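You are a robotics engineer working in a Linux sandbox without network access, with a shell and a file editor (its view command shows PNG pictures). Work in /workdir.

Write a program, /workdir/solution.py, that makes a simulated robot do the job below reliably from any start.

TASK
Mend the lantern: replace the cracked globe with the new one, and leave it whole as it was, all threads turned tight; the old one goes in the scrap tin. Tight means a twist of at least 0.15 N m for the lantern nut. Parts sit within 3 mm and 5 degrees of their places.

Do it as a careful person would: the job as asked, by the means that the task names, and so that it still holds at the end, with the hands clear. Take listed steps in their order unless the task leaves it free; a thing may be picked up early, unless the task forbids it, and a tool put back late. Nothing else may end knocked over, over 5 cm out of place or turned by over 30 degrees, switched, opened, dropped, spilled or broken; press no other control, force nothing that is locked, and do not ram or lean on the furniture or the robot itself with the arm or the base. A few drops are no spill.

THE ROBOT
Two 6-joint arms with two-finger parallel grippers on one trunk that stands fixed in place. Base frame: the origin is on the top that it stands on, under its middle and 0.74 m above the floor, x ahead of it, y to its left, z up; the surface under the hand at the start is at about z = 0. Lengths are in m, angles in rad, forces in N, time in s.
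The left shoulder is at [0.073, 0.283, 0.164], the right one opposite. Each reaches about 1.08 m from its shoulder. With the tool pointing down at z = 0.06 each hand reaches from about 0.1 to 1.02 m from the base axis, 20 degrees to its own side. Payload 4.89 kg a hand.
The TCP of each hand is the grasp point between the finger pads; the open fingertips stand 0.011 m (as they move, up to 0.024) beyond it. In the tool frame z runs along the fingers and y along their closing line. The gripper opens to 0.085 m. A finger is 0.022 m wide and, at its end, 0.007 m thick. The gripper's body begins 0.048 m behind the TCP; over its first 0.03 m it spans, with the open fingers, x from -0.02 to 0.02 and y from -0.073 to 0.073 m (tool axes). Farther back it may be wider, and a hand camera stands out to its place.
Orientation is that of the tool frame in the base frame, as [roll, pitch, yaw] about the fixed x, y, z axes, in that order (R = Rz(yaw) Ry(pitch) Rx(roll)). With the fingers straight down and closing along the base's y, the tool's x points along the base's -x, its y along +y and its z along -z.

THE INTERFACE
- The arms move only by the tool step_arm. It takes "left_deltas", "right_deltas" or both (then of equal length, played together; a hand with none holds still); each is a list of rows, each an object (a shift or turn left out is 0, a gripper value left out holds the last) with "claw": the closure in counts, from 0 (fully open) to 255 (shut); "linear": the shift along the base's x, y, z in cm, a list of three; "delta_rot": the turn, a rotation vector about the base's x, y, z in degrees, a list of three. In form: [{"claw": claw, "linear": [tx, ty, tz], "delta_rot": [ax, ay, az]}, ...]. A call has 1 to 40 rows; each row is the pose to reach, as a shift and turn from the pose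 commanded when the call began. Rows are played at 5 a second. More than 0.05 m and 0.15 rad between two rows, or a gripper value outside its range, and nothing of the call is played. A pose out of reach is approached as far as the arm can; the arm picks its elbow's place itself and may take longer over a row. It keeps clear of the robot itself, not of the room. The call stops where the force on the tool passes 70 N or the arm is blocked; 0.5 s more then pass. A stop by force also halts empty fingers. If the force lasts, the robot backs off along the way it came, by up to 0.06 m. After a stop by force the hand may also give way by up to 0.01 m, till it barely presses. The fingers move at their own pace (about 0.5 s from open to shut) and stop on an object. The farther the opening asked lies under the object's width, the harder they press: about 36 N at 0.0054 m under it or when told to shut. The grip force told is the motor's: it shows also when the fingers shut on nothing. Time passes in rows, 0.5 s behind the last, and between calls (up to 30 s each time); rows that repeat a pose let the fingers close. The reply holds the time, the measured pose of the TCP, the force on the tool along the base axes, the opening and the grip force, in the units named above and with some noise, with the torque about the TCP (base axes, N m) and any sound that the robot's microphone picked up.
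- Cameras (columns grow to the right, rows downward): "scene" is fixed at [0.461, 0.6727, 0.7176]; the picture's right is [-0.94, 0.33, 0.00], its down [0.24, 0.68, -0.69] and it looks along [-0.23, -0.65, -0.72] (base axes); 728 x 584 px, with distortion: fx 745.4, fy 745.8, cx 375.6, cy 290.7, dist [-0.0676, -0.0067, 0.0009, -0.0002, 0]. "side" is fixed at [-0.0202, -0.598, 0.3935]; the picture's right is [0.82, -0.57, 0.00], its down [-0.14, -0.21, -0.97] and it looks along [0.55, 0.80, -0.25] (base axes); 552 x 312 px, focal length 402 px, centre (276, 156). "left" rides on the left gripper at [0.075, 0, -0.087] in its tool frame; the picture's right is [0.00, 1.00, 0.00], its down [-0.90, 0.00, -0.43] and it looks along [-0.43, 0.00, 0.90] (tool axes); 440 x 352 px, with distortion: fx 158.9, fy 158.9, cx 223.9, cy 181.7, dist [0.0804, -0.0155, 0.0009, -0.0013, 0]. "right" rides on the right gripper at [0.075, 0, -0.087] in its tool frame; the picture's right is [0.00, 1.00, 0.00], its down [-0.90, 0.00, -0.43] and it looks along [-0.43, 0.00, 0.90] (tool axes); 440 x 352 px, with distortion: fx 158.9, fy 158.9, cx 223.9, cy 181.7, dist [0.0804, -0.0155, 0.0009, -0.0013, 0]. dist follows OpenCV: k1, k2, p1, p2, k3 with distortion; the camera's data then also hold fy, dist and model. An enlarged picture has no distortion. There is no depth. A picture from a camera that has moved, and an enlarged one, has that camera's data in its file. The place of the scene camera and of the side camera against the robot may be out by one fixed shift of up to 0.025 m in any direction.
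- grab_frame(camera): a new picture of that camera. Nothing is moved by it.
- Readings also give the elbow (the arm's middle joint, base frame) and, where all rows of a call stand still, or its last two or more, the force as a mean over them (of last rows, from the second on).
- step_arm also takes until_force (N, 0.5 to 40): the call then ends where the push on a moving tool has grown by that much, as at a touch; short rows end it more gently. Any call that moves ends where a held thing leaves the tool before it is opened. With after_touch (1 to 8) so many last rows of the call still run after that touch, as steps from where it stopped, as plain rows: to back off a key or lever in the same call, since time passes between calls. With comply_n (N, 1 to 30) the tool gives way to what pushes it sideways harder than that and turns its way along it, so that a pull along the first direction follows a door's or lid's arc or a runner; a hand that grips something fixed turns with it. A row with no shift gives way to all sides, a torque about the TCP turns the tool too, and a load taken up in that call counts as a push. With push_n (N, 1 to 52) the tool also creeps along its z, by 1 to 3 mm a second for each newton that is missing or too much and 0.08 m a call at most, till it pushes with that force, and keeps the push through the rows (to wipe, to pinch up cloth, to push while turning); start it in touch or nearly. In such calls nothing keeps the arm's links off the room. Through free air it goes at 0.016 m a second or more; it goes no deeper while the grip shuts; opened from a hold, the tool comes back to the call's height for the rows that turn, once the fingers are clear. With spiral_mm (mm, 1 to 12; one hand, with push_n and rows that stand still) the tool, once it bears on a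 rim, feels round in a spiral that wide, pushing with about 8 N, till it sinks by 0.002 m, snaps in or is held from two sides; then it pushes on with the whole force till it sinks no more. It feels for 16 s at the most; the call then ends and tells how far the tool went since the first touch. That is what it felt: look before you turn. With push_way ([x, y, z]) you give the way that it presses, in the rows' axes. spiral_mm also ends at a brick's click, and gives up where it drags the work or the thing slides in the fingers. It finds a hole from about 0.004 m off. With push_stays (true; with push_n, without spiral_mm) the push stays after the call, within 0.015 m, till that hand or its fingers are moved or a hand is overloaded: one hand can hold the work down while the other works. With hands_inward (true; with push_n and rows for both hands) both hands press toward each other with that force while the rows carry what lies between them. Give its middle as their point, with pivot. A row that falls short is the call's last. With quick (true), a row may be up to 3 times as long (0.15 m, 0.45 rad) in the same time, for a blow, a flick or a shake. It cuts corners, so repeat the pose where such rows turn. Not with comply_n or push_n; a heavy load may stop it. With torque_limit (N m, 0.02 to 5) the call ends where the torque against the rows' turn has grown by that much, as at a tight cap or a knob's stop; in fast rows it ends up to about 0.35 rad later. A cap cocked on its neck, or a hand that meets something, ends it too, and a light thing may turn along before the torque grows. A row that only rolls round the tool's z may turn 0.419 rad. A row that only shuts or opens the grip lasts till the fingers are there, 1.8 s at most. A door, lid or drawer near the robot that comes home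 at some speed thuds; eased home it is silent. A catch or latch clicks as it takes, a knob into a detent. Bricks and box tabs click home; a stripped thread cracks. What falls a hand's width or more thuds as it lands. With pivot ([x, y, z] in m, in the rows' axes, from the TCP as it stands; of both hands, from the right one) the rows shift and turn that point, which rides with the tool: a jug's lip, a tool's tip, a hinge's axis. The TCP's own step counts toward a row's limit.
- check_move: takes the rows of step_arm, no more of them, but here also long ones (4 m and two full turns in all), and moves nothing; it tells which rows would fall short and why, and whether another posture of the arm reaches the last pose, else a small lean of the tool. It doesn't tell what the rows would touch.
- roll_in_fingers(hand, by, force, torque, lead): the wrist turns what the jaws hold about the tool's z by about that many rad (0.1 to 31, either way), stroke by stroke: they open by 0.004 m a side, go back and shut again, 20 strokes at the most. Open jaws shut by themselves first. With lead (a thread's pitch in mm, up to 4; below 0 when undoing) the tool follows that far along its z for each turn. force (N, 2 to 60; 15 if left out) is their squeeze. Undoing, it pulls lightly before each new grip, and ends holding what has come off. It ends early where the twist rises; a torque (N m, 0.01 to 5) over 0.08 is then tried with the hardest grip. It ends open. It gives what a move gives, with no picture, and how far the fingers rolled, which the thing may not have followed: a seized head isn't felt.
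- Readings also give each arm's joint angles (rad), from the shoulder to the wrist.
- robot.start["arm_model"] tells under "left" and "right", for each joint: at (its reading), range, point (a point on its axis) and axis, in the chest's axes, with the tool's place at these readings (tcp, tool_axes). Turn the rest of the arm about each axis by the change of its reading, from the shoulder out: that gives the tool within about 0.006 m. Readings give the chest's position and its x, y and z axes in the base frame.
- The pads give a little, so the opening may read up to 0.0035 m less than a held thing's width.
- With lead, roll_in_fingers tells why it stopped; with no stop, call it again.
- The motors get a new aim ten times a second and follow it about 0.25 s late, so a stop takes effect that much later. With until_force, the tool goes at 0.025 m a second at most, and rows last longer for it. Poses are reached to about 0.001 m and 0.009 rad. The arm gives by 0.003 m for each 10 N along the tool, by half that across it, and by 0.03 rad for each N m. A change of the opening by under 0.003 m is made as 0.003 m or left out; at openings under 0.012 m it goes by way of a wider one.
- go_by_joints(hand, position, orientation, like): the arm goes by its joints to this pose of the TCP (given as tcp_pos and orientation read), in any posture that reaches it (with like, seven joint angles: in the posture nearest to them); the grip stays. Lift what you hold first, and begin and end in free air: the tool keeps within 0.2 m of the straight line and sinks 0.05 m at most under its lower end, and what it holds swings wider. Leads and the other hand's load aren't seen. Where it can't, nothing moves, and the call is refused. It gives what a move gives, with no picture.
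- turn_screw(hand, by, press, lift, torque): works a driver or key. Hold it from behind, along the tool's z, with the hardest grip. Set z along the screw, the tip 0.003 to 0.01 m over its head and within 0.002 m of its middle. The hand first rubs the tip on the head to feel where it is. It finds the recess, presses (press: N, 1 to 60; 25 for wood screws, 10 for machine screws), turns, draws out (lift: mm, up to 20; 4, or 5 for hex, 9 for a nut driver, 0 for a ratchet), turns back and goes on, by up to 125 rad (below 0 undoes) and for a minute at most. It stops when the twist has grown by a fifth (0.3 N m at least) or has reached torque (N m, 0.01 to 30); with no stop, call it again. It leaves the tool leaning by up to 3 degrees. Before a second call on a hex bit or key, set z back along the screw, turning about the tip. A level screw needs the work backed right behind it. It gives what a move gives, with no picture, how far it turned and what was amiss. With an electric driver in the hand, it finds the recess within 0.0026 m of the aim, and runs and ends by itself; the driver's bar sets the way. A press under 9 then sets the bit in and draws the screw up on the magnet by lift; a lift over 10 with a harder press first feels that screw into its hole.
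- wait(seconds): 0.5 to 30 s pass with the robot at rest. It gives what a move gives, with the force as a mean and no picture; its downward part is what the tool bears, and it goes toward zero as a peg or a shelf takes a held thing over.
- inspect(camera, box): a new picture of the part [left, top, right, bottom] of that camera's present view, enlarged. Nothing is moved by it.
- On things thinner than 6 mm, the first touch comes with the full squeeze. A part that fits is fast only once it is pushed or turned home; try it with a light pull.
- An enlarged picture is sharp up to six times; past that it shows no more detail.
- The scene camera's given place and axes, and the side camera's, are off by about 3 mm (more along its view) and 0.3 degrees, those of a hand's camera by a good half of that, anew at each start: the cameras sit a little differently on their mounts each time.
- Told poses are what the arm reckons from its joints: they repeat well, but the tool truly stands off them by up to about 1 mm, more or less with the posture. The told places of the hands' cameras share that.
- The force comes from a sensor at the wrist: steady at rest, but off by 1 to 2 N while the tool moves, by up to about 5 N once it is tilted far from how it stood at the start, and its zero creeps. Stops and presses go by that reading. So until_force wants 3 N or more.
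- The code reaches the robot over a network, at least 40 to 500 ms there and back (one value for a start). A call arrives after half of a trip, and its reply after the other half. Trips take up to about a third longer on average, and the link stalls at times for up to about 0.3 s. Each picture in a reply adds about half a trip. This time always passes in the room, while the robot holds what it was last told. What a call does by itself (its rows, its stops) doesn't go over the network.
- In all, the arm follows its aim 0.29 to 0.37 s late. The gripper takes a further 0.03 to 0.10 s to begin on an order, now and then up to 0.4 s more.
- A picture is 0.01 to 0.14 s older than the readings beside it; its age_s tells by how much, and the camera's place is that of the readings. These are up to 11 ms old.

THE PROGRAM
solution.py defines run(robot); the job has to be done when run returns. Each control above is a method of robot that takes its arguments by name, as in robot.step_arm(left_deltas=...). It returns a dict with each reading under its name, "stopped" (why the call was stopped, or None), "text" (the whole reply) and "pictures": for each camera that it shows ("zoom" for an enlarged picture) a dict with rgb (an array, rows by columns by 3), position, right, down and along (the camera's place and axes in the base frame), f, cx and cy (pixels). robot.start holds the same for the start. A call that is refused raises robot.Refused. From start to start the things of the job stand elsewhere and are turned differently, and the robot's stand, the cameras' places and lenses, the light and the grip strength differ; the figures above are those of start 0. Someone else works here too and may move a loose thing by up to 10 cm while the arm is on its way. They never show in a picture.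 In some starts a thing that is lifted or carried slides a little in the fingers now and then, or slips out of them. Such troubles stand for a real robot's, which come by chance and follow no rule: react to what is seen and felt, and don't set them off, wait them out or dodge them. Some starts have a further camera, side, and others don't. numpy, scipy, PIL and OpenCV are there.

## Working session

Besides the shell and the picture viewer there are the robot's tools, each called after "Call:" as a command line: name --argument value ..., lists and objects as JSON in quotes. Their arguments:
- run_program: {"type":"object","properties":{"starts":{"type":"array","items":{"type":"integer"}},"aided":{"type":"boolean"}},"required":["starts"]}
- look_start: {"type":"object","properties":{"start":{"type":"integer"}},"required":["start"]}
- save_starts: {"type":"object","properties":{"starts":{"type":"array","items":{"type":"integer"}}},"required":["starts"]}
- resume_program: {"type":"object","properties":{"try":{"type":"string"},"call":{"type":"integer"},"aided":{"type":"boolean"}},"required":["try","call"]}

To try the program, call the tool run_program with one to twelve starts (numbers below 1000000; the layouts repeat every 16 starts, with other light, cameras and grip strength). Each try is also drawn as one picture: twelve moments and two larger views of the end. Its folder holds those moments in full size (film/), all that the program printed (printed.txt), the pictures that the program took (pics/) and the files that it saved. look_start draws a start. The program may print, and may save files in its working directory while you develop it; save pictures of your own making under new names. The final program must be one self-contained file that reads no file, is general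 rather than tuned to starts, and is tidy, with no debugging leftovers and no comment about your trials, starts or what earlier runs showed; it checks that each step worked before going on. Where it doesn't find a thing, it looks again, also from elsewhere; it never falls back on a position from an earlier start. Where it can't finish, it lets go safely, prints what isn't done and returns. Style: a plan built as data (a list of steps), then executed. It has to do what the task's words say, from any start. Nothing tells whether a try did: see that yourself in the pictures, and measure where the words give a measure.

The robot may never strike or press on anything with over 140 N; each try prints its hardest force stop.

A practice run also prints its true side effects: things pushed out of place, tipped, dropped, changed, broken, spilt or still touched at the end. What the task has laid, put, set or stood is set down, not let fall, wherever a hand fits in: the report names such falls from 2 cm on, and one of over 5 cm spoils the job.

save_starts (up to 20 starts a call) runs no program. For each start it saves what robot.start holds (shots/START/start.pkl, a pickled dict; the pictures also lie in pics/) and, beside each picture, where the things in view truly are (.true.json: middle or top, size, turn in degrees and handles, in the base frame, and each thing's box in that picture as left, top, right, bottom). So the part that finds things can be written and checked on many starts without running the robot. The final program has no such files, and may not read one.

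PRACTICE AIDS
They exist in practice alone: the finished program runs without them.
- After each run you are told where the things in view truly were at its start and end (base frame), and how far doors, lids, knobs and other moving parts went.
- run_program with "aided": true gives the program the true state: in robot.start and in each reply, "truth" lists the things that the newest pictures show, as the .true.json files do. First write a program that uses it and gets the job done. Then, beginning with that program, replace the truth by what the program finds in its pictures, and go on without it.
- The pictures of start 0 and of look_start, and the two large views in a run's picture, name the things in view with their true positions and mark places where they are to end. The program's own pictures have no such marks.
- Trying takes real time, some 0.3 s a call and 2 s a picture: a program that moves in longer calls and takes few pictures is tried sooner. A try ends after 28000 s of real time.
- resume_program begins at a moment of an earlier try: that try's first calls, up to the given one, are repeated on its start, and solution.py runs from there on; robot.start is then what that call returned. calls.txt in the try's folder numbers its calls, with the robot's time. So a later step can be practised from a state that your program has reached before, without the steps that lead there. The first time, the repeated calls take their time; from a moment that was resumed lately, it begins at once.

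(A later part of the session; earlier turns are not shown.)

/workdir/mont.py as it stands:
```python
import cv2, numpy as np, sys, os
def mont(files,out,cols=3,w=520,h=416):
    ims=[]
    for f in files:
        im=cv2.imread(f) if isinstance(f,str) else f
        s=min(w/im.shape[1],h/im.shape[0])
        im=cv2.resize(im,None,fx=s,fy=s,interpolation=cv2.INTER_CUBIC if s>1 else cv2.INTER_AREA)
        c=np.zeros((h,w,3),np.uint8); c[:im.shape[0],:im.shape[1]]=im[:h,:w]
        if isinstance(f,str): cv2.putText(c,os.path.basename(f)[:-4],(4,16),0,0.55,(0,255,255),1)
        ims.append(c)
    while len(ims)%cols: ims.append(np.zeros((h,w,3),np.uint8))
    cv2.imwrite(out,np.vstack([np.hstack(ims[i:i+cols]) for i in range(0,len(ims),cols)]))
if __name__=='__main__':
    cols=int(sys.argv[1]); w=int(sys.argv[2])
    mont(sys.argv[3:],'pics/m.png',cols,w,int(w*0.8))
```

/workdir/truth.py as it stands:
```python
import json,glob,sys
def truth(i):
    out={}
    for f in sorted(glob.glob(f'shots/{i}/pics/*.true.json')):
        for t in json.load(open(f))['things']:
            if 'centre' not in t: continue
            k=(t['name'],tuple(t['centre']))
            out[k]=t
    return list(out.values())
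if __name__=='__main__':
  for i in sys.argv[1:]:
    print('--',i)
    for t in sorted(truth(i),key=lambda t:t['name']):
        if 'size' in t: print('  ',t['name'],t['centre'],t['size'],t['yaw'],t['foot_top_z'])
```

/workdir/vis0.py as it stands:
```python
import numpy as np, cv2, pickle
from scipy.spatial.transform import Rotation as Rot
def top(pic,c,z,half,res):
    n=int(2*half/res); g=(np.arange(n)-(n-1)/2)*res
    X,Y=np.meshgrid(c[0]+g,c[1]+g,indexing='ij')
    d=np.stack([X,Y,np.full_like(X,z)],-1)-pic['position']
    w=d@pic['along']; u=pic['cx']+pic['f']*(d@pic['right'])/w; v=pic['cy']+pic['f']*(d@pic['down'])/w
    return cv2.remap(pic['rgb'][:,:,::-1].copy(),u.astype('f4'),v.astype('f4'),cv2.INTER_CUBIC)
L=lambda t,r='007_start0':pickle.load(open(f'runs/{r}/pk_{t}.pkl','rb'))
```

```bash
cd /workdir && python3 truth.py 0 1 2 3 4 5 6 7 8 9 10 11 12 13 14 15 | cut -c1-120; cat runs/007_start0/printed.txt | cut -c1-220 | head -120
```

```text
-- 0
   cracked globe [0.344, 0.1, 0.097] [0.054, 0.054, 0.09] -87.0 [0.052, 0.142]
   globe [0.353, 0.223, 0.057] [0.054, 0.054, 0.09] -146.0 [0.012, 0.102]
   lantern hood [0.344, 0.1, 0.17] [0.12, 0.066, 0.052] -87.0 [0.144, 0.196]
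   lantern leaflet [0.586, 0.045, 0.133] [0.42, 0.193, 0.265] -94.0 [0.0, 0.265]
   lantern nut [0.341, 0.148, 0.155] [0.029, 0.029, 0.016] -87.0 [0.147, 0.163]
   lantern nut [0.346, 0.052, 0.155] [0.029, 0.029, 0.016] -87.0 [0.147, 0.163]
   lantern tank [0.344, 0.1, 0.086] [0.132, 0.132, 0.148] -87.0 [0.012, 0.16]
   lantern work board [0.307, 0.112, 0.006] [0.62, 0.26, 0.012] -89.0 [0.0, 0.012]
   scrap tin [0.331, -0.097, 0.025] [0.14, 0.14, 0.025] -89.0 [0.012, 0.037]
-- 1
   cracked globe [0.373, -0.008, 0.097] [0.054, 0.054, 0.09] -110.0 [0.052, 0.142]
   globe [0.404, 0.181, 0.057] [0.054, 0.054, 0.09] -8.0 [0.012, 0.102]
   lantern hood [0.373, -0.008, 0.17] [0.12, 0.066, 0.052] -110.0 [0.144, 0.196]
   lantern leaflet [0.655, -0.049, 0.133] [0.42, 0.193, 0.265] -87.0 [0.0, 0.265]
   lantern nut [0.389, 0.037, 0.155] [0.029, 0.029, 0.016] -110.0 [0.147, 0.163]
   lantern nut [0.357, -0.054, 0.155] [0.029, 0.029, 0.016] -110.0 [0.147, 0.163]
   lantern tank [0.373, -0.008, 0.086] [0.132, 0.132, 0.148] -110.0 [0.012, 0.16]
   lantern work board [0.35, 0.038, 0.006] [0.62, 0.26, 0.012] -93.0 [0.0, 0.012]
   scrap tin [0.358, -0.173, 0.025] [0.14, 0.14, 0.025] -93.0 [0.012, 0.037]
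-- 2
   cracked globe [0.341, 0.049, 0.097] [0.054, 0.054, 0.09] -119.0 [0.052, 0.142]
   globe [0.391, 0.187, 0.057] [0.054, 0.054, 0.09] 105.0 [0.012, 0.102]
   lantern hood [0.341, 0.049, 0.17] [0.12, 0.066, 0.052] -119.0 [0.144, 0.196]
   lantern leaflet [0.599, 0.096, 0.133] [0.42, 0.193, 0.265] -91.0 [0.0, 0.265]
   lantern nut [0.364, 0.091, 0.155] [0.029, 0.029, 0.016] -119.0 [0.147, 0.163]
   lantern nut [0.317, 0.007, 0.155] [0.029, 0.029, 0.016] -119.0 [0.147, 0.163]
   lantern tank [0.341, 0.049, 0.086] [0.132, 0.132, 0.148] -119.0 [0.012, 0.16]
   scrap tin [0.321, -0.147, 0.025] [0.14, 0.14, 0.025] -92.0 [0.012, 0.037]
-- 3
   cracked globe [0.387, 0.216, 0.097] [0.054, 0.054, 0.09] -105.0 [0.052, 0.142]
   globe [0.457, 0.345, 0.057] [0.054, 0.054, 0.09] 139.0 [0.012, 0.102]
   lantern hood [0.387, 0.216, 0.17] [0.12, 0.066, 0.052] -105.0 [0.144, 0.196]
   lantern leaflet [0.646, 0.052, 0.133] [0.42, 0.193, 0.265] -91.0 [0.0, 0.265]
   lantern nut [0.4, 0.262, 0.155] [0.029, 0.029, 0.016] -105.0 [0.147, 0.163]
   lantern nut [0.375, 0.169, 0.155] [0.029, 0.029, 0.016] -105.0 [0.147, 0.163]
   lantern tank [0.387, 0.216, 0.086] [0.132, 0.132, 0.148] -105.0 [0.012, 0.16]
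   lantern work board [0.355, 0.144, 0.006] [0.62, 0.26, 0.012] -93.0 [0.0, 0.012]
   scrap tin [0.352, 0.014, 0.025] [0.14, 0.14, 0.025] -14.0 [0.012, 0.037]
-- 4
   cracked globe [0.295, 0.047, 0.097] [0.054, 0.054, 0.09] -103.0 [0.052, 0.142]
   globe [0.284, 0.182, 0.057] [0.054, 0.054, 0.09] -59.0 [0.012, 0.102]
   lantern hood [0.295, 0.047, 0.17] [0.12, 0.066, 0.052] -103.0 [0.144, 0.196]
   lantern leaflet [0.586, -0.073, 0.133] [0.42, 0.193, 0.265] -93.0 [0.0, 0.265]
   lantern nut [0.306, 0.094, 0.155] [0.029, 0.029, 0.016] -103.0 [0.147, 0.163]
   lantern nut [0.284, 0.0, 0.155] [0.029, 0.029, 0.016] -103.0 [0.147, 0.163]
   lantern tank [0.295, 0.047, 0.086] [0.132, 0.132, 0.148] -103.0 [0.012, 0.16]
   lantern work board [0.307, -0.031, 0.006] [0.62, 0.26, 0.012] -90.0 [0.0, 0.012]
   scrap tin [0.303, -0.163, 0.025] [0.14, 0.14, 0.025] -125.0 [0.012, 0.037]
-- 5
   cracked globe [0.354, 0.235, 0.097] [0.054, 0.054, 0.09] -123.0 [0.052, 0.142]
   globe [0.353, 0.393, 0.057] [0.054, 0.054, 0.09] -63.0 [0.012, 0.102]
   lantern hood [0.355, 0.235, 0.17] [0.12, 0.066, 0.052] -123.0 [0.143, 0.196]
   lantern nut [0.38, 0.276, 0.155] [0.029, 0.029, 0.016] -123.0 [0.147, 0.163]
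   lantern nut [0.328, 0.195, 0.155] [0.029, 0.029, 0.016] -123.0 [0.147, 0.163]
   lantern tank [0.354, 0.235, 0.086] [0.132, 0.132, 0.148] -123.0 [0.012, 0.16]
-- 6
   cracked globe [0.268, 0.025, 0.097] [0.054, 0.054, 0.09] -82.0 [0.052, 0.142]
   globe [0.385, 0.15, 0.057] [0.054, 0.054, 0.09] 85.0 [0.012, 0.102]
   lantern hood [0.268, 0.025, 0.17] [0.12, 0.066, 0.052] -82.0 [0.144, 0.196]
   lantern leaflet [0.594, 0.028, 0.133] [0.42, 0.193, 0.265] -83.0 [0.0, 0.265]
   lantern nut [0.261, 0.073, 0.155] [0.029, 0.029, 0.016] -82.0 [0.147, 0.163]
   lantern nut [0.275, -0.022, 0.155] [0.029, 0.029, 0.016] -82.0 [0.147, 0.163]
   lantern tank [0.268, 0.025, 0.086] [0.132, 0.132, 0.148] -82.0 [0.012, 0.16]
   lantern work board [0.315, 0.057, 0.006] [0.62, 0.26, 0.012] -90.0 [0.0, 0.012]
-- 7
   cracked globe [0.286, 0.122, 0.097] [0.054, 0.054, 0.09] -106.0 [0.052, 0.142]
   globe [0.326, 0.256, 0.057] [0.054, 0.054, 0.09] 73.0 [0.012, 0.102]
   lantern hood [0.286, 0.122, 0.17] [0.12, 0.066, 0.052] -106.0 [0.144, 0.196]
   lantern leaflet [0.569, 0.179, 0.133] [0.42, 0.193, 0.265] -92.0 [0.0, 0.265]
   lantern nut [0.299, 0.168, 0.155] [0.029, 0.029, 0.016] -106.0 [0.147, 0.163]
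   lantern nut [0.272, 0.076, 0.155] [0.029, 0.029, 0.016] -106.0 [0.147, 0.163]
   lantern tank [0.286, 0.122, 0.086] [0.132, 0.132, 0.148] -106.0 [0.012, 0.16]
   lantern work board [0.304, 0.103, 0.006] [0.62, 0.26, 0.012] -92.0 [0.0, 0.012]
   scrap tin [0.316, -0.108, 0.025] [0.14, 0.14, 0.025] -92.0 [0.012, 0.037]
-- 8
   cracked globe [0.385, 0.051, 0.097] [0.054, 0.054, 0.09] -110.0 [0.052, 0.142]
   globe [0.455, 0.203, 0.057] [0.054, 0.054, 0.09] 18.0 [0.012, 0.102]
   lantern hood [0.385, 0.051, 0.17] [0.12, 0.066, 0.052] -110.0 [0.144, 0.196]
   lantern leaflet [0.626, -0.003, 0.133] [0.42, 0.193, 0.265] -93.0 [0.0, 0.265]
   lantern nut [0.401, 0.096, 0.155] [0.029, 0.029, 0.016] -110.0 [0.147, 0.163]
   lantern nut [0.369, 0.006, 0.155] [0.029, 0.029, 0.016] -110.0 [0.147, 0.163]
   lantern tank [0.385, 0.051, 0.086] [0.132, 0.132, 0.148] -110.0 [0.012, 0.16]
   lantern work board [0.362, 0.002, 0.006] [0.62, 0.26, 0.012] -90.0 [0.0, 0.012]
   scrap tin [0.384, -0.208, 0.025] [0.14, 0.14, 0.025] -90.0 [0.012, 0.037]
-- 9
   cracked globe [0.28, 0.09, 0.097] [0.054, 0.054, 0.09] -75.0 [0.052, 0.142]
   globe [0.418, 0.149, 0.057] [0.054, 0.054, 0.09] -121.0 [0.012, 0.102]
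   lantern hood [0.28, 0.09, 0.17] [0.12, 0.066, 0.052] -75.0 [0.144, 0.196]
   lantern leaflet [0.595, 0.074, 0.133] [0.42, 0.193, 0.265] -82.0 [0.0, 0.265]
   lantern nut [0.268, 0.137, 0.155] [0.029, 0.029, 0.016] -75.0 [0.147, 0.163]
   lantern nut [0.293, 0.044, 0.155] [0.029, 0.029, 0.016] -75.0 [0.147, 0.163]
   lantern tank [0.28, 0.09, 0.086] [0.132, 0.132, 0.148] -75.0 [0.012, 0.16]
   lantern work board [0.31, 0.089, 0.006] [0.62, 0.26, 0.012] -89.0 [0.0, 0.012]
   scrap tin [0.335, -0.121, 0.025] [0.14, 0.14, 0.025] -89.0 [0.012, 0.037]
-- 10
   cracked globe [0.309, 0.091, 0.097] [0.054, 0.054, 0.09] -120.0 [0.052, 0.142]
   globe [0.441, 0.058, 0.057] [0.054, 0.054, 0.09] -94.0 [0.012, 0.102]
   lantern hood [0.309, 0.091, 0.17] [0.12, 0.066, 0.052] -120.0 [0.144, 0.196]
   lantern leaflet [0.625, 0.015, 0.133] [0.42, 0.193, 0.265] -90.0 [0.0, 0.265]
   lantern nut [0.333, 0.133, 0.155] [0.029, 0.029, 0.016] -120.0 [0.147, 0.163]
   lantern nut [0.285, 0.049, 0.155] [0.029, 0.029, 0.016] -120.0 [0.147, 0.163]
   lantern tank [0.309, 0.091, 0.086] [0.132, 0.132, 0.148] -120.0 [0.012, 0.16]
   lantern work board [0.356, 0.098, 0.006] [0.62, 0.26, 0.012] -90.0 [0.0, 0.012]
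   scrap tin [0.375, -0.112, 0.025] [0.14, 0.14, 0.025] -90.0 [0.012, 0.037]
-- 11
   cracked globe [0.274, -0.025, 0.097] [0.054, 0.054, 0.09] -60.0 [0.052, 0.142]
   globe [0.309, 0.2, 0.057] [0.054, 0.054, 0.09] -20.0 [0.012, 0.102]
   lantern hood [0.274, -0.025, 0.17] [0.12, 0.066, 0.052] -60.0 [0.144, 0.196]
   lantern leaflet [0.601, 0.02, 0.133] [0.42, 0.193, 0.265] -93.0 [0.0, 0.265]
   lantern nut [0.25, 0.016, 0.155] [0.029, 0.029, 0.016] -60.0 [0.147, 0.163]
   lantern nut [0.298, -0.067, 0.155] [0.029, 0.029, 0.016] -60.0 [0.147, 0.163]
   lantern tank [0.274, -0.025, 0.086] [0.132, 0.132, 0.148] -60.0 [0.012, 0.16]
   scrap tin [0.33, -0.24, 0.025] [0.14, 0.14, 0.025] -90.0 [0.012, 0.037]
-- 12
   cracked globe [0.325, 0.197, 0.097] [0.054, 0.054, 0.09] -66.0 [0.052, 0.142]
   globe [0.369, 0.339, 0.057] [0.054, 0.054, 0.09] 63.0 [0.012, 0.102]
   lantern hood [0.325, 0.197, 0.17] [0.12, 0.066, 0.052] -66.0 [0.144, 0.196]
   lantern nut [0.306, 0.241, 0.155] [0.029, 0.029, 0.016] -66.0 [0.147, 0.163]
   lantern nut [0.345, 0.153, 0.155] [0.029, 0.029, 0.016] -66.0 [0.147, 0.163]
   lantern tank [0.325, 0.197, 0.086] [0.132, 0.132, 0.148] -66.0 [0.012, 0.16]
-- 13
   cracked globe [0.336, 0.108, 0.097] [0.054, 0.054, 0.09] -55.0 [0.052, 0.142]
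   globe [0.372, 0.265, 0.057] [0.054, 0.054, 0.09] -75.0 [0.012, 0.102]
   lantern hood [0.336, 0.108, 0.17] [0.12, 0.066, 0.052] -55.0 [0.144, 0.196]
   lantern leaflet [0.65, 0.148, 0.133] [0.42, 0.193, 0.265] -84.0 [0.0, 0.265]
   lantern nut [0.309, 0.148, 0.155] [0.029, 0.029, 0.016] -55.0 [0.147, 0.163]
   lantern nut [0.363, 0.069, 0.155] [0.029, 0.029, 0.016] -55.0 [0.147, 0.163]
   lantern tank [0.336, 0.108, 0.086] [0.132, 0.132, 0.148] -55.0 [0.012, 0.16]
   scrap tin [0.368, -0.105, 0.025] [0.14, 0.14, 0.025] -92.0 [0.012, 0.037]
-- 14
   cracked globe [0.345, -0.027, 0.097] [0.054, 0.054, 0.09] -72.0 [0.052, 0.142]
   globe [0.308, 0.161, 0.057] [0.054, 0.054, 0.09] 56.0 [0.012, 0.102]
   lantern hood [0.345, -0.027, 0.17] [0.12, 0.066, 0.052] -72.0 [0.144, 0.196]
   lantern leaflet [0.58, -0.113, 0.133] [0.42, 0.193, 0.265] -85.0 [0.0, 0.265]
   lantern nut [0.331, 0.019, 0.155] [0.029, 0.029, 0.016] -72.0 [0.147, 0.163]
   lantern nut [0.36, -0.072, 0.155] [0.029, 0.029, 0.016] -72.0 [0.147, 0.163]
   lantern tank [0.345, -0.027, 0.086] [0.132, 0.132, 0.148] -72.0 [0.012, 0.16]
   lantern work board [0.297, 0.006, 0.006] [0.62, 0.26, 0.012] -86.0 [0.0, 0.012]
   scrap tin [0.333, -0.202, 0.025] [0.14, 0.14, 0.025] -86.0 [0.012, 0.037]
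-- 15
   cracked globe [0.234, 0.197, 0.097] [0.054, 0.054, 0.09] -86.0 [0.052, 0.142]
   globe [0.268, 0.328, 0.057] [0.054, 0.054, 0.09] -169.0 [0.012, 0.102]
   lantern hood [0.234, 0.197, 0.17] [0.12, 0.066, 0.052] -86.0 [0.144, 0.196]
   lantern leaflet [0.564, 0.191, 0.133] [0.42, 0.193, 0.265] -90.0 [0.0, 0.265]
   lantern nut [0.231, 0.245, 0.155] [0.029, 0.029, 0.016] -86.0 [0.147, 0.163]
   lantern nut [0.238, 0.149, 0.155] [0.029, 0.029, 0.016] -86.0 [0.147, 0.163]
   lantern tank [0.234, 0.197, 0.086] [0.132, 0.132, 0.148] -86.0 [0.012, 0.16]
   lantern work board [0.26, 0.173, 0.006] [0.62, 0.26, 0.012] -92.0 [0.0, 0.012]
   scrap tin [0.274, -0.037, 0.025] [0.14, 0.14, 0.025] -92.0 [0.012, 0.037]
move t=2.8 p=[0.4492, -0.4004, 0.35] yaw=0.0 F=[0.1, -0.3, -0.1] M=[0.05, 0.02, 0.0] w=0.0852 g=0.1 stop=None
grip t=134.2 p=[0.3463, 0.0523, 0.1838] yaw=-86.8 F=[0.2, 0.2, 0.0] M=[-0.03, 0.04, 0.0] w=0.0288 g=35.2 stop=None
pull t=136.6 p=[0.346, 0.0524, 0.1935] yaw=-86.8 F=[0.7, -0.5, -1.6] M=[0.07, 0.09, -0.01] w=0.0288 g=34.5 stop=None
up t=137.7 p=[0.3461, 0.0523, 0.2249] yaw=-86.8 F=[-0.4, 0.1, -0.7] M=[-0.01, -0.06, 0.0] w=0.0288 g=34.9 stop=None
      T lantern nut [0.341, 0.148, 0.155] -87.0 0 [0.147, 0.163]
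      T lantern nut [0.346, 0.052, 0.203] 132.0 0 [0.195, 0.211]
set t=144.0 p=[0.2496, 0.0004, 0.0419] yaw=-86.8 F=[-0.2, 0.3, 0.4] M=[0.02, 0.03, 0.03] w=0.0288 g=35.4 stop=stopped in row 9 (left hand): the force on the tool changed by as much as was asked; the commanded pose now li
    >> ["stopped in row 9 (left hand): the force on the tool changed by as much as was asked; the commanded pose now lies on the row's line, as far along as the tool got"]
      T lantern nut [0.341, 0.148, 0.155] -87.0 0 [0.147, 0.163]
      T lantern nut [0.25, 0.0, 0.02] 132.0 0 [0.012, 0.028]
grip t=265.3 p=[0.3416, 0.1477, 0.1833] yaw=-87.1 F=[0.0, -0.8, 0.0] M=[0.12, 0.02, 0.01] w=0.028 g=34.6 stop=None
pull t=267.6 p=[0.3413, 0.1477, 0.1935] yaw=-87.1 F=[0.6, -0.4, -1.5] M=[0.06, 0.08, -0.01] w=0.028 g=34.7 stop=None
up t=268.8 p=[0.3414, 0.1478, 0.2248] yaw=-87.1 F=[0.4, -0.8, -1.5] M=[0.1, 0.05, 0.0] w=0.028 g=34.8 stop=None
      T lantern nut [0.342, 0.148, 0.203] 106.0 0 [0.195, 0.211]
      T lantern nut [0.25, 0.0, 0.02] 132.0 0 [0.012, 0.028]
set t=275.2 p=[0.2403, 0.0798, 0.0413] yaw=-87.1 F=[0.0, -0.3, -0.1] M=[0.03, 0.0, 0.02] w=0.028 g=34.8 stop=stopped in row 9 (left hand): the force on the tool changed by as much as was asked; the commanded pose now lie
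    >> ["stopped in row 9 (left hand): the force on the tool changed by as much as was asked; the commanded pose now lies on the row's line, as far along as the tool got"]
      T lantern nut [0.24, 0.08, 0.02] 107.0 0 [0.012, 0.028]
      T lantern nut [0.25, 0.0, 0.02] 132.0 0 [0.012, 0.028]
athood t=287.1 p=[0.3441, 0.0999, 0.1955] yaw=3.0 F=[0.3, -0.2, -0.1] M=[0.03, 0.04, 0.01] w=0.0552 g=0.1 stop=None
grip t=289.5 p=[0.3441, 0.1, 0.1958] yaw=3.0 F=[0.2, 0.3, -0.4] M=[-0.05, 0.03, 0.0] w=0.0376 g=34.9 stop=None
pull t=292.1 p=[0.3439, 0.1, 0.2152] yaw=3.0 F=[0.0, -0.3, -1.2] M=[0.02, 0.01, 0.0] w=0.0376 g=34.5 stop=None
up t=293.6 p=[0.3436, 0.1002, 0.2352] yaw=3.0 F=[-0.3, 0.4, -1.3] M=[-0.07, -0.05, 0.0] w=0.0376 g=35.1 stop=None
      T lantern tank [0.344, 0.1, 0.086] -87.0 0 [0.012, 0.16]
      T lantern hood [0.345, 0.1, 0.209] -87.0 0 [0.183, 0.235]
set t=300.9 p=[0.3397, 0.3405, 0.0644] yaw=-59.9 F=[0.0, -0.2, 0.6] M=[-0.06, 0.24, 0.0] w=0.0376 g=35.1 stop=stopped in row 10 (left hand): the force on the tool changed by as much as was asked; the commanded pose now l
    >> ["stopped in row 10 (left hand): the force on the tool changed by as much as was asked; the commanded pose now lies on the row's line, as far along as the tool got"]
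      T lantern hood [0.341, 0.339, 0.038] -150.0 0 [0.012, 0.064]
atold t=312.4 p=[0.3445, 0.0995, 0.1351] yaw=-86.8 F=[0.1, 0.4, 0.0] M=[-0.05, 0.01, 0.02] w=0.0852 g=0.1 stop=None
grip t=313.9 p=[0.3445, 0.0995, 0.1354] yaw=-87.3 F=[-0.1, 1.0, 2.8] M=[-0.11, 0.07, 0.03] w=0.054 g=20.6 stop=None
pull t=316.0 p=[0.3447, 0.0993, 0.1498] yaw=-87.3 F=[1.4, 0.3, -1.9] M=[-0.04, 0.19, -0.02] w=0.054 g=20.7 stop=None
up t=318.6 p=[0.3443, 0.0998, 0.2551] yaw=-87.3 F=[0.5, -0.2, -1.7] M=[0.02, 0.05, -0.01] w=0.054 g=20.3 stop=None
      T cracked globe [0.344, 0.1, 0.217] -87.0 0 [0.172, 0.262]
set t=324.9 p=[0.3311, -0.0973, 0.0996] yaw=-87.3 F=[0.2, -0.5, 0.9] M=[0.04, -0.03, 0.04] w=0.054 g=20.1 stop=stopped in row 9 (left hand): the force on the tool changed by as much as was asked; the commanded pose now l
    >> ["stopped in row 9 (left hand): the force on the tool changed by as much as was asked; the commanded pose now lies on the row's line, as far along as the tool got"]
      T cracked globe [0.331, -0.097, 0.061] -87.0 0 [0.016, 0.106]
```

```bash
cd /workdir && python3 - <<'E'
from vis0 import *
from mont import mont
ims=[L('survey',f'009_start{i}')['pic']['rgb'][:,:,::-1].copy() for i in (0,1,2,3,4,5,7,8)]+[L('survey')['pic']['rgb'][:,:,::-1].copy()]
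mont(ims,'pics/m.png',3,520,416)
E
```

```text
(no output)
```

View /workdir/pics/m.png

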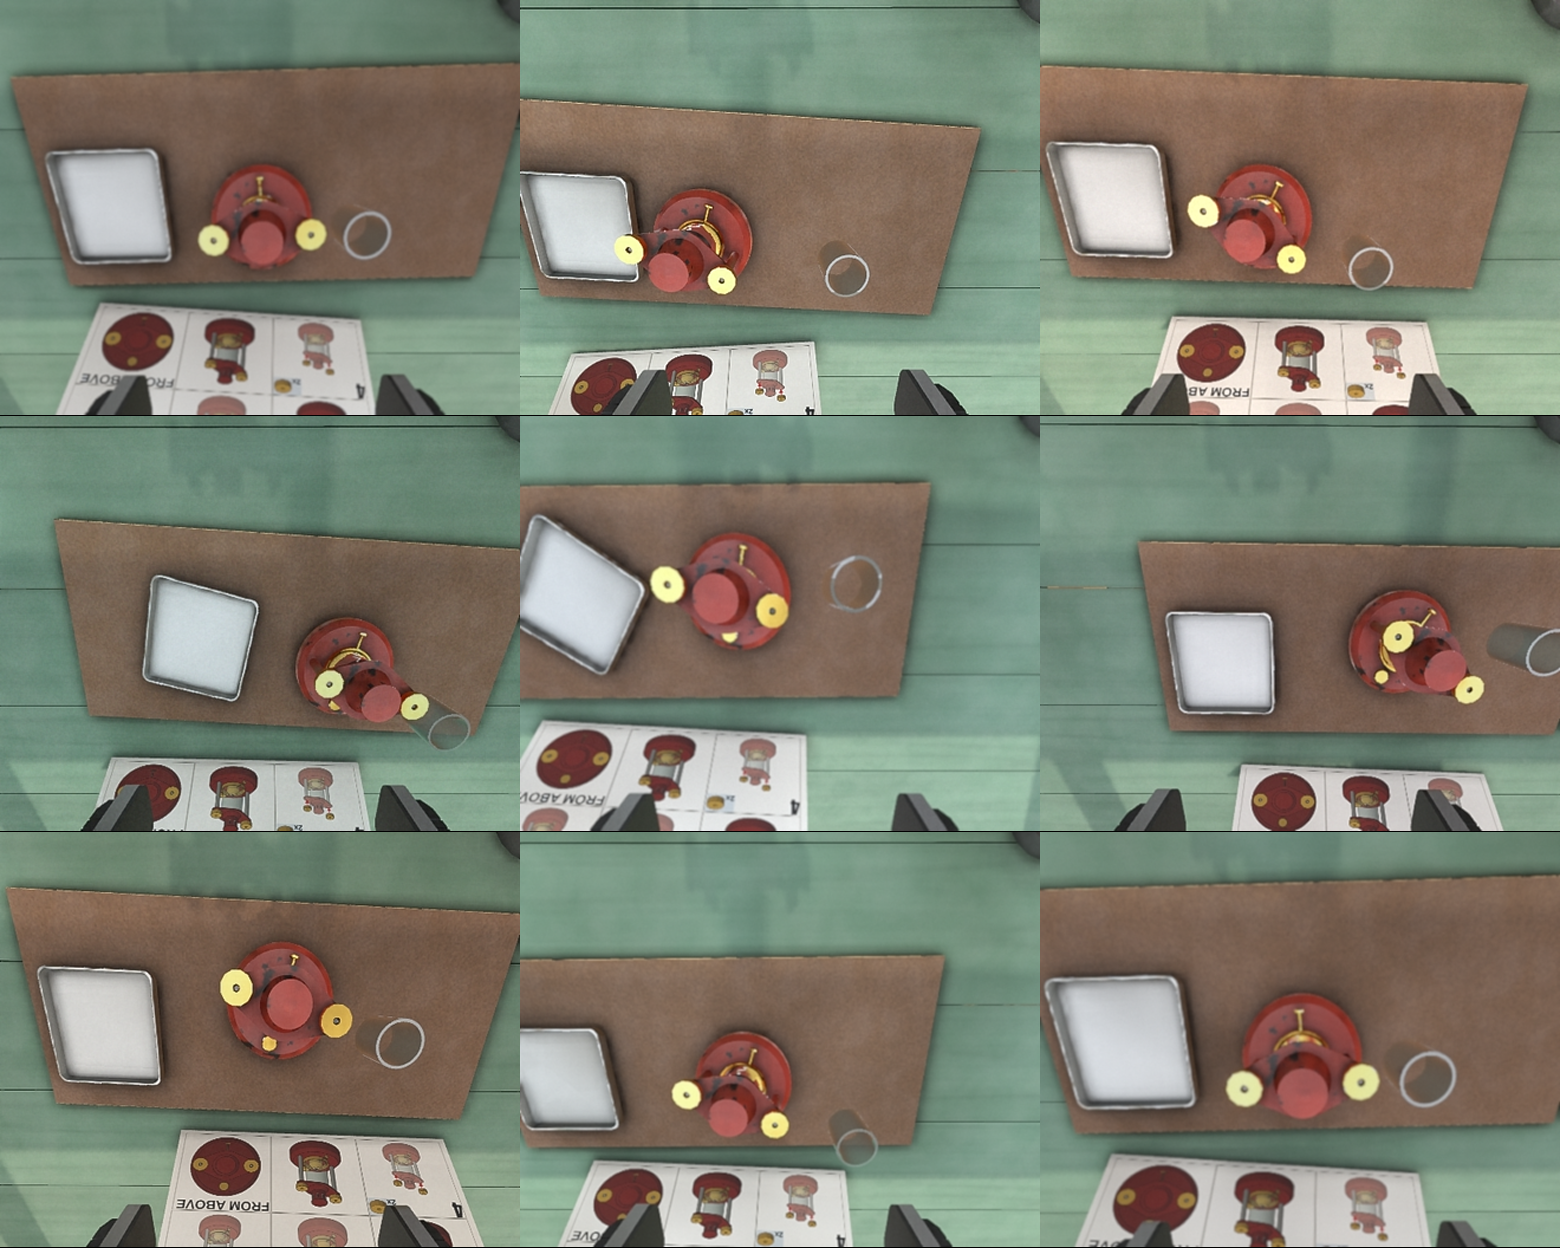

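```bash
cd /workdir && python3 - <<'E'
from vis0 import *
from mont import mont
tags='cal0 nut0 nutgrip0 nuthand0 nutpark0 hood hoodgrip hoodhand hoodpark old oldgrip oldhand tin seat rods'.split()
ims=[]
for t in tags:
    d=L(t); im=d['pic']['rgb'][:,:,::-1].copy(); cv2.putText(im,t+' z=%.3f f=%d'%(d['p'][2],d['pic']['f']),(4,16),0,0.55,(0,255,255),1); ims.append(im)
ims.append(L('held1','009_start0')['pic']['rgb'][:,:,::-1].copy())
mont(ims,'pics/m.png',4,440,352)
print(L('cal0')['pic'].keys())
E
```

```text
dict_keys(['position', 'right', 'down', 'along', 'f', 'cx', 'cy', 'age_s', 'rgb'])
```

View /workdir/pics/m.png

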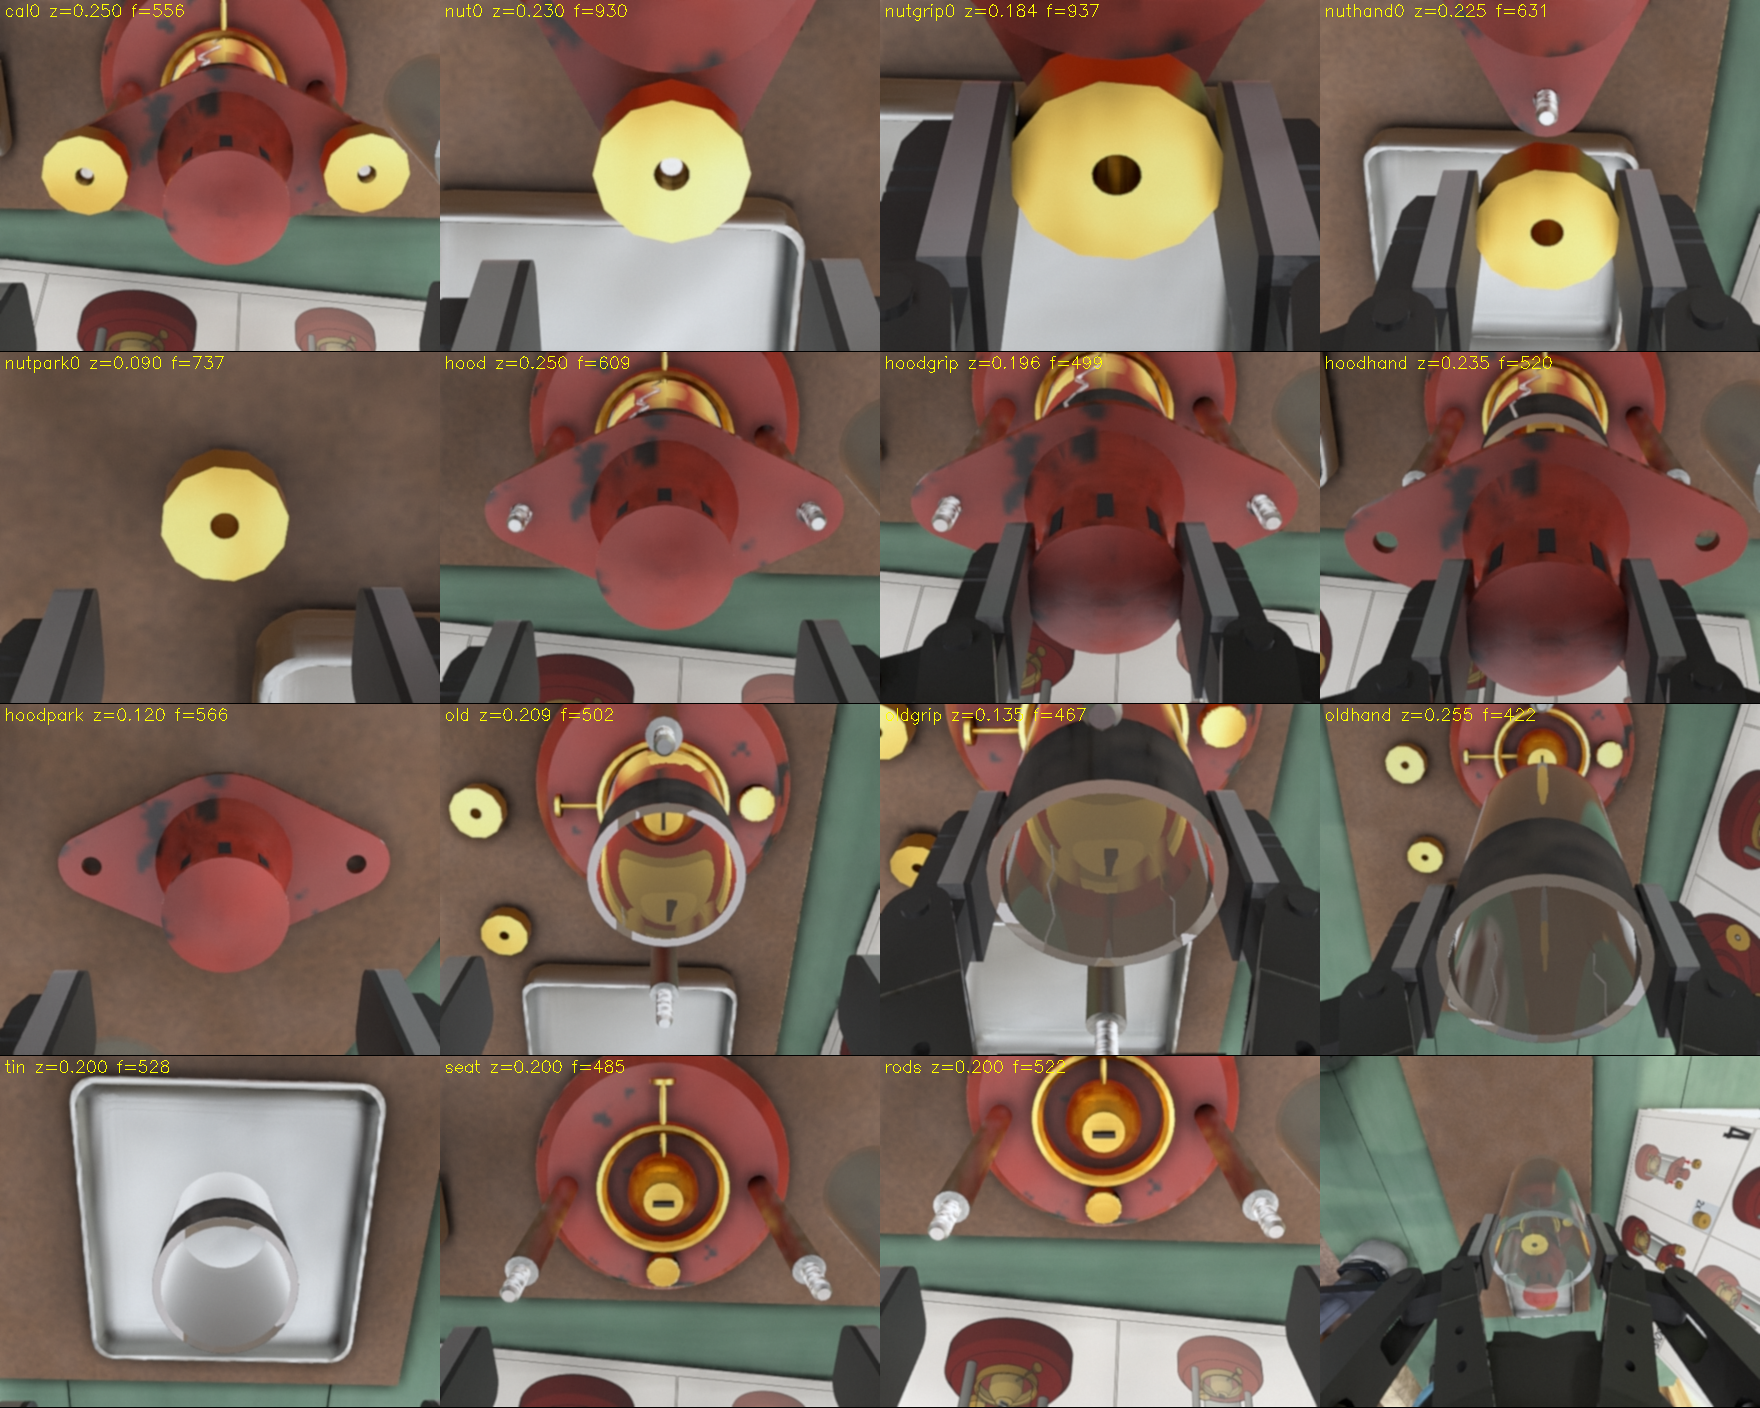

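```bash
cd /workdir && grep -v '>>' runs/008_start0/printed.txt | cut -c1-200 | tail -50; tail -30 runs/008_start0/calls.txt | cut -c1-200; python3 - <<'E'
import pickle
s=pickle.load(open('shots/3/start.pkl','rb')); print(s.keys()); print({k:v for k,v in s['pictures']['left'].items() if k!='rgb'})
for i in range(16):
    s=pickle.load(open(f'shots/{i}/start.pkl','rb')); p=s['pictures']['left']; print(i,s['left_tcp_pos'],s['left_orientation'],s['right_tcp_pos'],p['rgb'].shape,round(p['f']),p.get('dist'))
E
```

```text
      T lantern nut [0.346, 0.051, 0.159] 95.0 0 [0.151, 0.167]
      T lantern nut [0.24, 0.08, 0.02] 107.0 0 [0.012, 0.028]
      T lantern nut [0.346, 0.051, 0.158] 134.0 0 [0.15, 0.166]
      T lantern nut [0.24, 0.08, 0.02] 107.0 0 [0.012, 0.028]
      T lantern nut [0.346, 0.051, 0.157] 172.0 0 [0.149, 0.165]
      T lantern nut [0.24, 0.08, 0.02] 107.0 0 [0.012, 0.028]
      T lantern nut [0.346, 0.051, 0.157] -131.0 0 [0.149, 0.165]
      T lantern nut [0.24, 0.08, 0.02] 107.0 0 [0.012, 0.028]
      T lantern nut [0.346, 0.051, 0.156] -74.0 0 [0.148, 0.164]
 t=505.6 p=[0.3461, 0.0517, 0.1789] yaw=-91.7 F=[0.8, 1.0, 0.2] M=[-0.13, 0.14, 0.01] w=0.0276 g=21.5 stop=stopped in row 15 (left hand): the torque grew by the amount asked; the com
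      T lantern nut [0.24, 0.08, 0.02] 107.0 0 [0.012, 0.028]
      T lantern nut [0.346, 0.051, 0.156] -160.0 0 [0.148, 0.164]
grip t=510.9 p=[0.3459, 0.0516, 0.179] yaw=-55.5 F=[0.4, 0.2, -0.3] M=[-0.05, 0.06, -0.01] w=0.0288 g=35.2 stop=None
turn t=512.3 p=[0.3459, 0.0516, 0.179] yaw=-58.2 F=[0.8, 0.0, -0.5] M=[-0.01, 0.13, 0.02] w=0.0288 g=35.2 stop=None
turn t=513.6 p=[0.346, 0.0517, 0.179] yaw=-61.5 F=[0.9, 0.0, -1.1] M=[0.0, 0.09, 0.03] w=0.0288 g=35.7 stop=None
turn t=515.0 p=[0.346, 0.0517, 0.179] yaw=-64.2 F=[0.4, -0.4, -1.0] M=[0.05, 0.03, 0.05] w=0.0288 g=34.9 stop=None
turn t=516.4 p=[0.346, 0.0517, 0.179] yaw=-67.2 F=[0.7, 0.1, -1.1] M=[-0.01, 0.09, 0.09] w=0.0288 g=34.9 stop=None
turn t=517.7 p=[0.346, 0.0517, 0.179] yaw=-70.4 F=[0.8, 0.2, -1.0] M=[-0.04, 0.08, 0.09] w=0.0288 g=35.1 stop=None
turn t=519.1 p=[0.346, 0.0517, 0.179] yaw=-73.2 F=[0.4, 0.2, -0.6] M=[-0.04, 0.05, 0.1] w=0.0288 g=35.3 stop=None
turn t=520.5 p=[0.346, 0.0517, 0.1789] yaw=-76.1 F=[0.4, -0.1, -0.4] M=[0.02, 0.04, 0.15] w=0.0288 g=35.5 stop=None
turn t=521.8 p=[0.346, 0.0517, 0.1789] yaw=-79.1 F=[0.2, -0.2, -0.3] M=[0.0, 0.01, 0.17] w=0.0288 g=35.4 stop=None
turn t=523.2 p=[0.346, 0.0517, 0.1789] yaw=-81.9 F=[0.7, 0.2, -0.4] M=[-0.07, 0.1, 0.19] w=0.0288 g=35.7 stop=None
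turn t=524.6 p=[0.3461, 0.0517, 0.1789] yaw=-84.9 F=[0.5, -0.7, -0.9] M=[0.07, 0.08, 0.2] w=0.0288 g=35.4 stop=None
turn t=525.9 p=[0.3461, 0.0518, 0.1789] yaw=-88.2 F=[0.3, 0.3, -0.6] M=[-0.08, 0.02, 0.18] w=0.0288 g=35.1 stop=None
turn t=527.3 p=[0.3461, 0.0518, 0.1789] yaw=-90.6 F=[0.3, 0.6, -0.1] M=[-0.09, 0.04, 0.39] w=0.0288 g=35.6 stop=None
turn t=528.6 p=[0.3461, 0.0519, 0.1789] yaw=-93.6 F=[0.4, 0.0, -0.3] M=[-0.01, 0.08, 0.32] w=0.0288 g=36.0 stop=None
turn t=530.0 p=[0.3461, 0.0519, 0.1789] yaw=-96.8 F=[0.8, -0.1, -0.8] M=[0.0, 0.1, 0.27] w=0.0288 g=36.0 stop=None
turn t=531.4 p=[0.3461, 0.0519, 0.1788] yaw=-100.1 F=[0.3, 0.0, -1.1] M=[-0.02, 0.04, 0.21] w=0.0288 g=35.3 stop=None
turn t=532.7 p=[0.3461, 0.052, 0.1788] yaw=-102.9 F=[0.8, -0.1, -0.8] M=[0.02, 0.12, 0.16] w=0.0288 g=34.7 stop=None
open t=534.1 p=[0.3461, 0.052, 0.1788] yaw=-103.4 F=[0.7, -0.1, -0.6] M=[0.02, 0.11, -0.01] w=0.0376 g=0.0 stop=None
      T lantern tank [0.344, 0.099, 0.086] -87.0 0 [0.012, 0.16]
      T lantern nut [0.24, 0.08, 0.02] 107.0 0 [0.012, 0.028]
      T lantern nut [0.346, 0.051, 0.156] 175.0 0 [0.148, 0.164]
grip t=541.6 p=[0.2407, 0.0793, 0.0424] yaw=-80.5 F=[0.5, 0.9, -0.2] M=[-0.12, 0.09, -0.01] w=0.0288 g=34.7 stop=None
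over t=547.5 p=[0.3409, 0.1479, 0.1952] yaw=-35.4 F=[0.2, -0.1, -1.2] M=[0.0, 0.05, 0.02] w=0.0284 g=34.1 stop=None
nutset t=549.1 p=[0.3408, 0.148, 0.1899] yaw=-35.4 F=[0.9, 0.2, 0.1] M=[-0.04, 0.07, 0.03] w=0.0284 g=33.2 stop=stopped in row 5 (left hand): the force on the tool changed by as much as w
      T lantern nut [0.34, 0.148, 0.168] 157.0 0 [0.159, 0.176]
      T lantern nut [0.346, 0.051, 0.155] 175.0 0 [0.147, 0.163]
roll_in_fingers t=554.5 p=[0.3406, 0.1477, 0.1844] yaw=-35.4 F=[0.1, -0.1, -0.3] M=[0.03, 0.01, 0.01] w=0.0 g=26.2 stop=the jaws are shut, and hold nothing
      T lantern tank [0.344, 0.099, 0.086] -87.0 0 [0.012, 0.16]
      T lantern nut [0.238, 0.273, 0.02] 158.0 0 [0.012, 0.028]
      T lantern nut [0.346, 0.051, 0.156] 175.0 0 [0.148, 0.164]
roll_in_fingers t=558.1 p=[0.3406, 0.1476, 0.1844] yaw=-41.7 F=[0.4, 0.0, -0.4] M=[-0.01, 0.05, 0.04] w=0.0 g=26.0 stop=the jaws are shut, and hold nothing
      T lantern tank [0.344, 0.099, 0.086] -87.0 0 [0.012, 0.16]
      T lantern nut [0.238, 0.273, 0.02] 158.0 0 [0.012, 0.028]
      T lantern nut [0.346, 0.051, 0.156] 175.0 0 [0.148, 0.164]
roll_in_fingers t=561.7 p=[0.3405, 0.1477, 0.1844] yaw=-42.2 F=[0.3, -0.2, -0.2] M=[0.03, 0.01, 0.03] w=0.0 g=26.1 stop=the jaws are shut, and hold nothing
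      T lantern tank [0.344, 0.099, 0.086] -87.0 0 [0.012, 0.16]
      T lantern nut [0.238, 0.273, 0.02] 158.0 0 [0.012, 0.028]
      T lantern nut [0.346, 0.051, 0.156] 175.0 0 [0.148, 0.164]
202 523.2 s step_arm
203 524.6 s step_arm
204 525.9 s step_arm
205 527.3 s step_arm
206 528.6 s step_arm
207 530.0 s step_arm
208 531.4 s step_arm
209 532.7 s step_arm
210 534.1 s step_arm
211 534.2 s inspect
212 535.6 s step_arm
213 537.2 s step_arm
214 539.5 s step_arm
215 541.6 s step_arm
216 543.5 s step_arm
217 545.7 s step_arm
218 547.5 s step_arm
219 549.1 s step_arm
220 549.2 s inspect
221 550.8 s step_arm
222 551.9 s step_arm
223 554.5 s roll_in_fingers
224 554.6 s inspect
225 555.8 s step_arm
226 558.1 s roll_in_fingers
227 558.2 s inspect
228 559.4 s step_arm
229 561.7 s roll_in_fingers
230 561.8 s inspect
231 563.0 s step_arm
dict_keys(['stopped', 'text', 't', 'left_tcp_pos', 'left_orientation', 'left_wrist_force', 'left_moment', 'left_grip_width', 'left_gripper_force', 'left_joint angles', 'left_elbow', 'right_tcp_pos', 'right_orientation', 'right_wrist_force', 'right_moment', 'right_grip_width', 'right_gripper_force', 'right_joint angles', 'right_elbow', 'chest position', 'chest axes', 'pictures', 'arm_model'])
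{'position': array([0.3727, 0.5724, 0.4832]), 'right': array([ 2.e-04,  1.e+00, -1.e-04]), 'down': array([ 9.028e-01, -2.000e-04,  4.302e-01]), 'along': array([ 4.302e-01, -3.000e-04, -9.028e-01]), 'f': 158.9, 'cx': 223.9, 'cy': 181.7, 'fy': 158.9, 'dist': array([ 0.0804, -0.0155,  0.0009, -0.0013,  0.    ]), 'model': 'radial', 'age_s': 0.034}
0 [0.5199, 0.33, 0.3827] [3.142, -0.002, 3.141] [0.556, -0.0762, 0.3288] (352, 440, 3) 159 [ 0.0804 -0.0155  0.0009 -0.0013  0.    ]
1 [0.5367, 0.2639, 0.3444] [3.141, -0.002, -3.142] [0.4986, -0.2569, 0.3443] (352, 440, 3) 159 [ 0.0804 -0.0155  0.0009 -0.0013  0.    ]
2 [0.5056, 0.2438, 0.3979] [3.141, 0.0, -3.141] [0.5323, -0.1751, 0.344] (352, 440, 3) 159 [ 0.0804 -0.0155  0.0009 -0.0013  0.    ]
3 [0.4472, 0.5719, 0.3957] [-3.141, 0.0, -3.141] [0.4737, 0.0248, 0.3972] (352, 440, 3) 159 [ 0.0804 -0.0155  0.0009 -0.0013  0.    ]
4 [0.5018, 0.2515, 0.3891] [3.141, 0.0, -3.141] [0.4583, -0.1259, 0.3931] (352, 440, 3) 159 [ 0.0804 -0.0155  0.0009 -0.0013  0.    ]
5 [0.4984, 0.5205, 0.3953] [-3.141, 0.002, 3.141] [0.6535, -0.2818, 0.2723] (352, 440, 3) 159 [ 0.0804 -0.0155  0.0009 -0.0013  0.    ]
6 [0.5176, 0.2162, 0.3718] [3.142, 0.002, -3.142] [0.5727, -0.2541, 0.3898] (352, 440, 3) 159 [ 0.0804 -0.0155  0.0009 -0.0013  0.    ]
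7 [0.4296, 0.3609, 0.4025] [-3.142, 0.002, -3.14] [0.5598, -0.0409, 0.346] (352, 440, 3) 159 [ 0.0804 -0.0155  0.0009 -0.0013  0.    ]
8 [0.5755, 0.3064, 0.386] [-3.142, 0.002, 3.141] [0.3785, -0.0875, 0.4253] (352, 440, 3) 159 [ 0.0804 -0.0155  0.0009 -0.0013  0.    ]
9 [0.4481, 0.3365, 0.3492] [3.141, 0.0, 3.14] [0.4685, -0.0753, 0.4255] (352, 440, 3) 159 [ 0.0804 -0.0155  0.0009 -0.0013  0.    ]
10 [0.617, 0.3994, 0.3434] [-3.142, 0.0, -3.142] [0.5507, -0.1073, 0.3351] (352, 440, 3) 159 [ 0.0804 -0.0155  0.0009 -0.0013  0.    ]
11 [0.4539, 0.1411, 0.4211] [3.14, 0.002, 3.14] [0.4726, -0.3023, 0.426] (352, 440, 3) 159 [ 0.0804 -0.0155  0.0009 -0.0013  0.    ]
12 [0.4827, 0.641, 0.3772] [3.142, 0.002, 3.141] [0.513, -0.2817, 0.3776] (352, 440, 3) 159 [ 0.0804 -0.0155  0.0009 -0.0013  0.    ]
13 [0.4452, 0.4296, 0.3419] [-3.141, 0.0, 3.141] [0.3805, -0.0785, 0.4177] (352, 440, 3) 159 [ 0.0804 -0.0155  0.0009 -0.0013  0.    ]
14 [0.5428, 0.1416, 0.3505] [-3.14, 0.0, -3.142] [0.4741, -0.2999, 0.4086] (352, 440, 3) 159 [ 0.0804 -0.0155  0.0009 -0.0013  0.    ]
15 [0.3104, 0.7825, 0.353] [-3.142, 0.0, -3.141] [0.388, 0.0093, 0.3787] (352, 440, 3) 159 [ 0.0804 -0.0155  0.0009 -0.0013  0.    ]
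```

```bash
cd /workdir && grep -h -i -E "fall short|reach" runs/*/printed.txt | cut -c1-330 | sed 's/[0-9.-]\+/N/g' | sort | uniq -c | sort -rn | head -12; grep -h -i "left the tool" runs/*/printed.txt | cut -c1-400 | head -3; grep -h -i "sound\|thud\|click" runs/*/printed.txt | cut -c1-300 | head -5; grep -n "check_move" -A3 runs/00[2-6]*/solution.py | head -40
```

```text
      1 {'stopped': None, 'text': "left hand would fall short: row N (row N: the arm would meet the robot's body; short by N m and N rad; no clear posture reaches the last pose from here)", 'left hand would fall short': "row N (row N: the arm would meet the robot's body; short by N m and N rad; no clear posture reaches the las
      1 left hand would fall short: row N (row N: joint N at its end (N is at the shoulder); short by N m and N rad; another posture of the arm reaches the last pose)
 t=370.3 p=[0.3388, 0.3409, 0.207] yaw=-60.2 F=[0.3, -0.8, -0.8] M=[0.12, 0.03, -0.03] w=0.0304 g=0.1 stop=stopped in row 5 (left hand): the held thing left the tool; the commanded p
runs/006_start0/solution.py:22:    print(robot.check_move(left_deltas=[dict(linear=[-15,20,-20])]))
runs/006_start0/solution.py:23:    print(robot.check_move(left_deltas=[dict(linear=[0,0,1]),dict(linear=[0,0,0],delta_rot=[0,0,170])])['text'])
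```

```bash
cd /workdir && cat runs/006_start0/printed.txt | cut -c1-700 | tail -5; grep -n "check" runs/006_start0/solution.py
```

```text
 [ 0.  0. -5.] err [-0.2  0.  -0.1] [ 0.09  0.06 -0.02] [0.7, 0.0, 0.0]
 [ 0.  0. -5.] err [-0.4  0.   0.2] [ 0.09  0.06 -0.02] [0.8, -0.2, 0.3]
 [ 0.  0. -5.] err [-0.2  0.1  0.2] [ 0.09  0.06 -0.02] [-0.6, -0.1, 0.6]
{'stopped': None, 'text': "left hand would fall short: row 1 (row 1: the arm would meet the robot's body; short by 0.12 m and 0.0 rad; no clear posture reaches the last pose from here)", 'left hand would fall short': "row 1 (row 1: the arm would meet the robot's body; short by 0.12 m and 0.0 rad; no clear posture reaches the last pose from here)", 'pictures': {}}
left hand would fall short: row 2 (row 2: joint 6 at its end (1 is at the shoulder); short by 0.002 m and 0.244 rad; another posture of the arm reaches the last pose)
22:    print(robot.check_move(left_deltas=[dict(linear=[-15,20,-20])]))
23:    print(robot.check_move(left_deltas=[dict(linear=[0,0,1]),dict(linear=[0,0,0],delta_rot=[0,0,170])])['text'])
```

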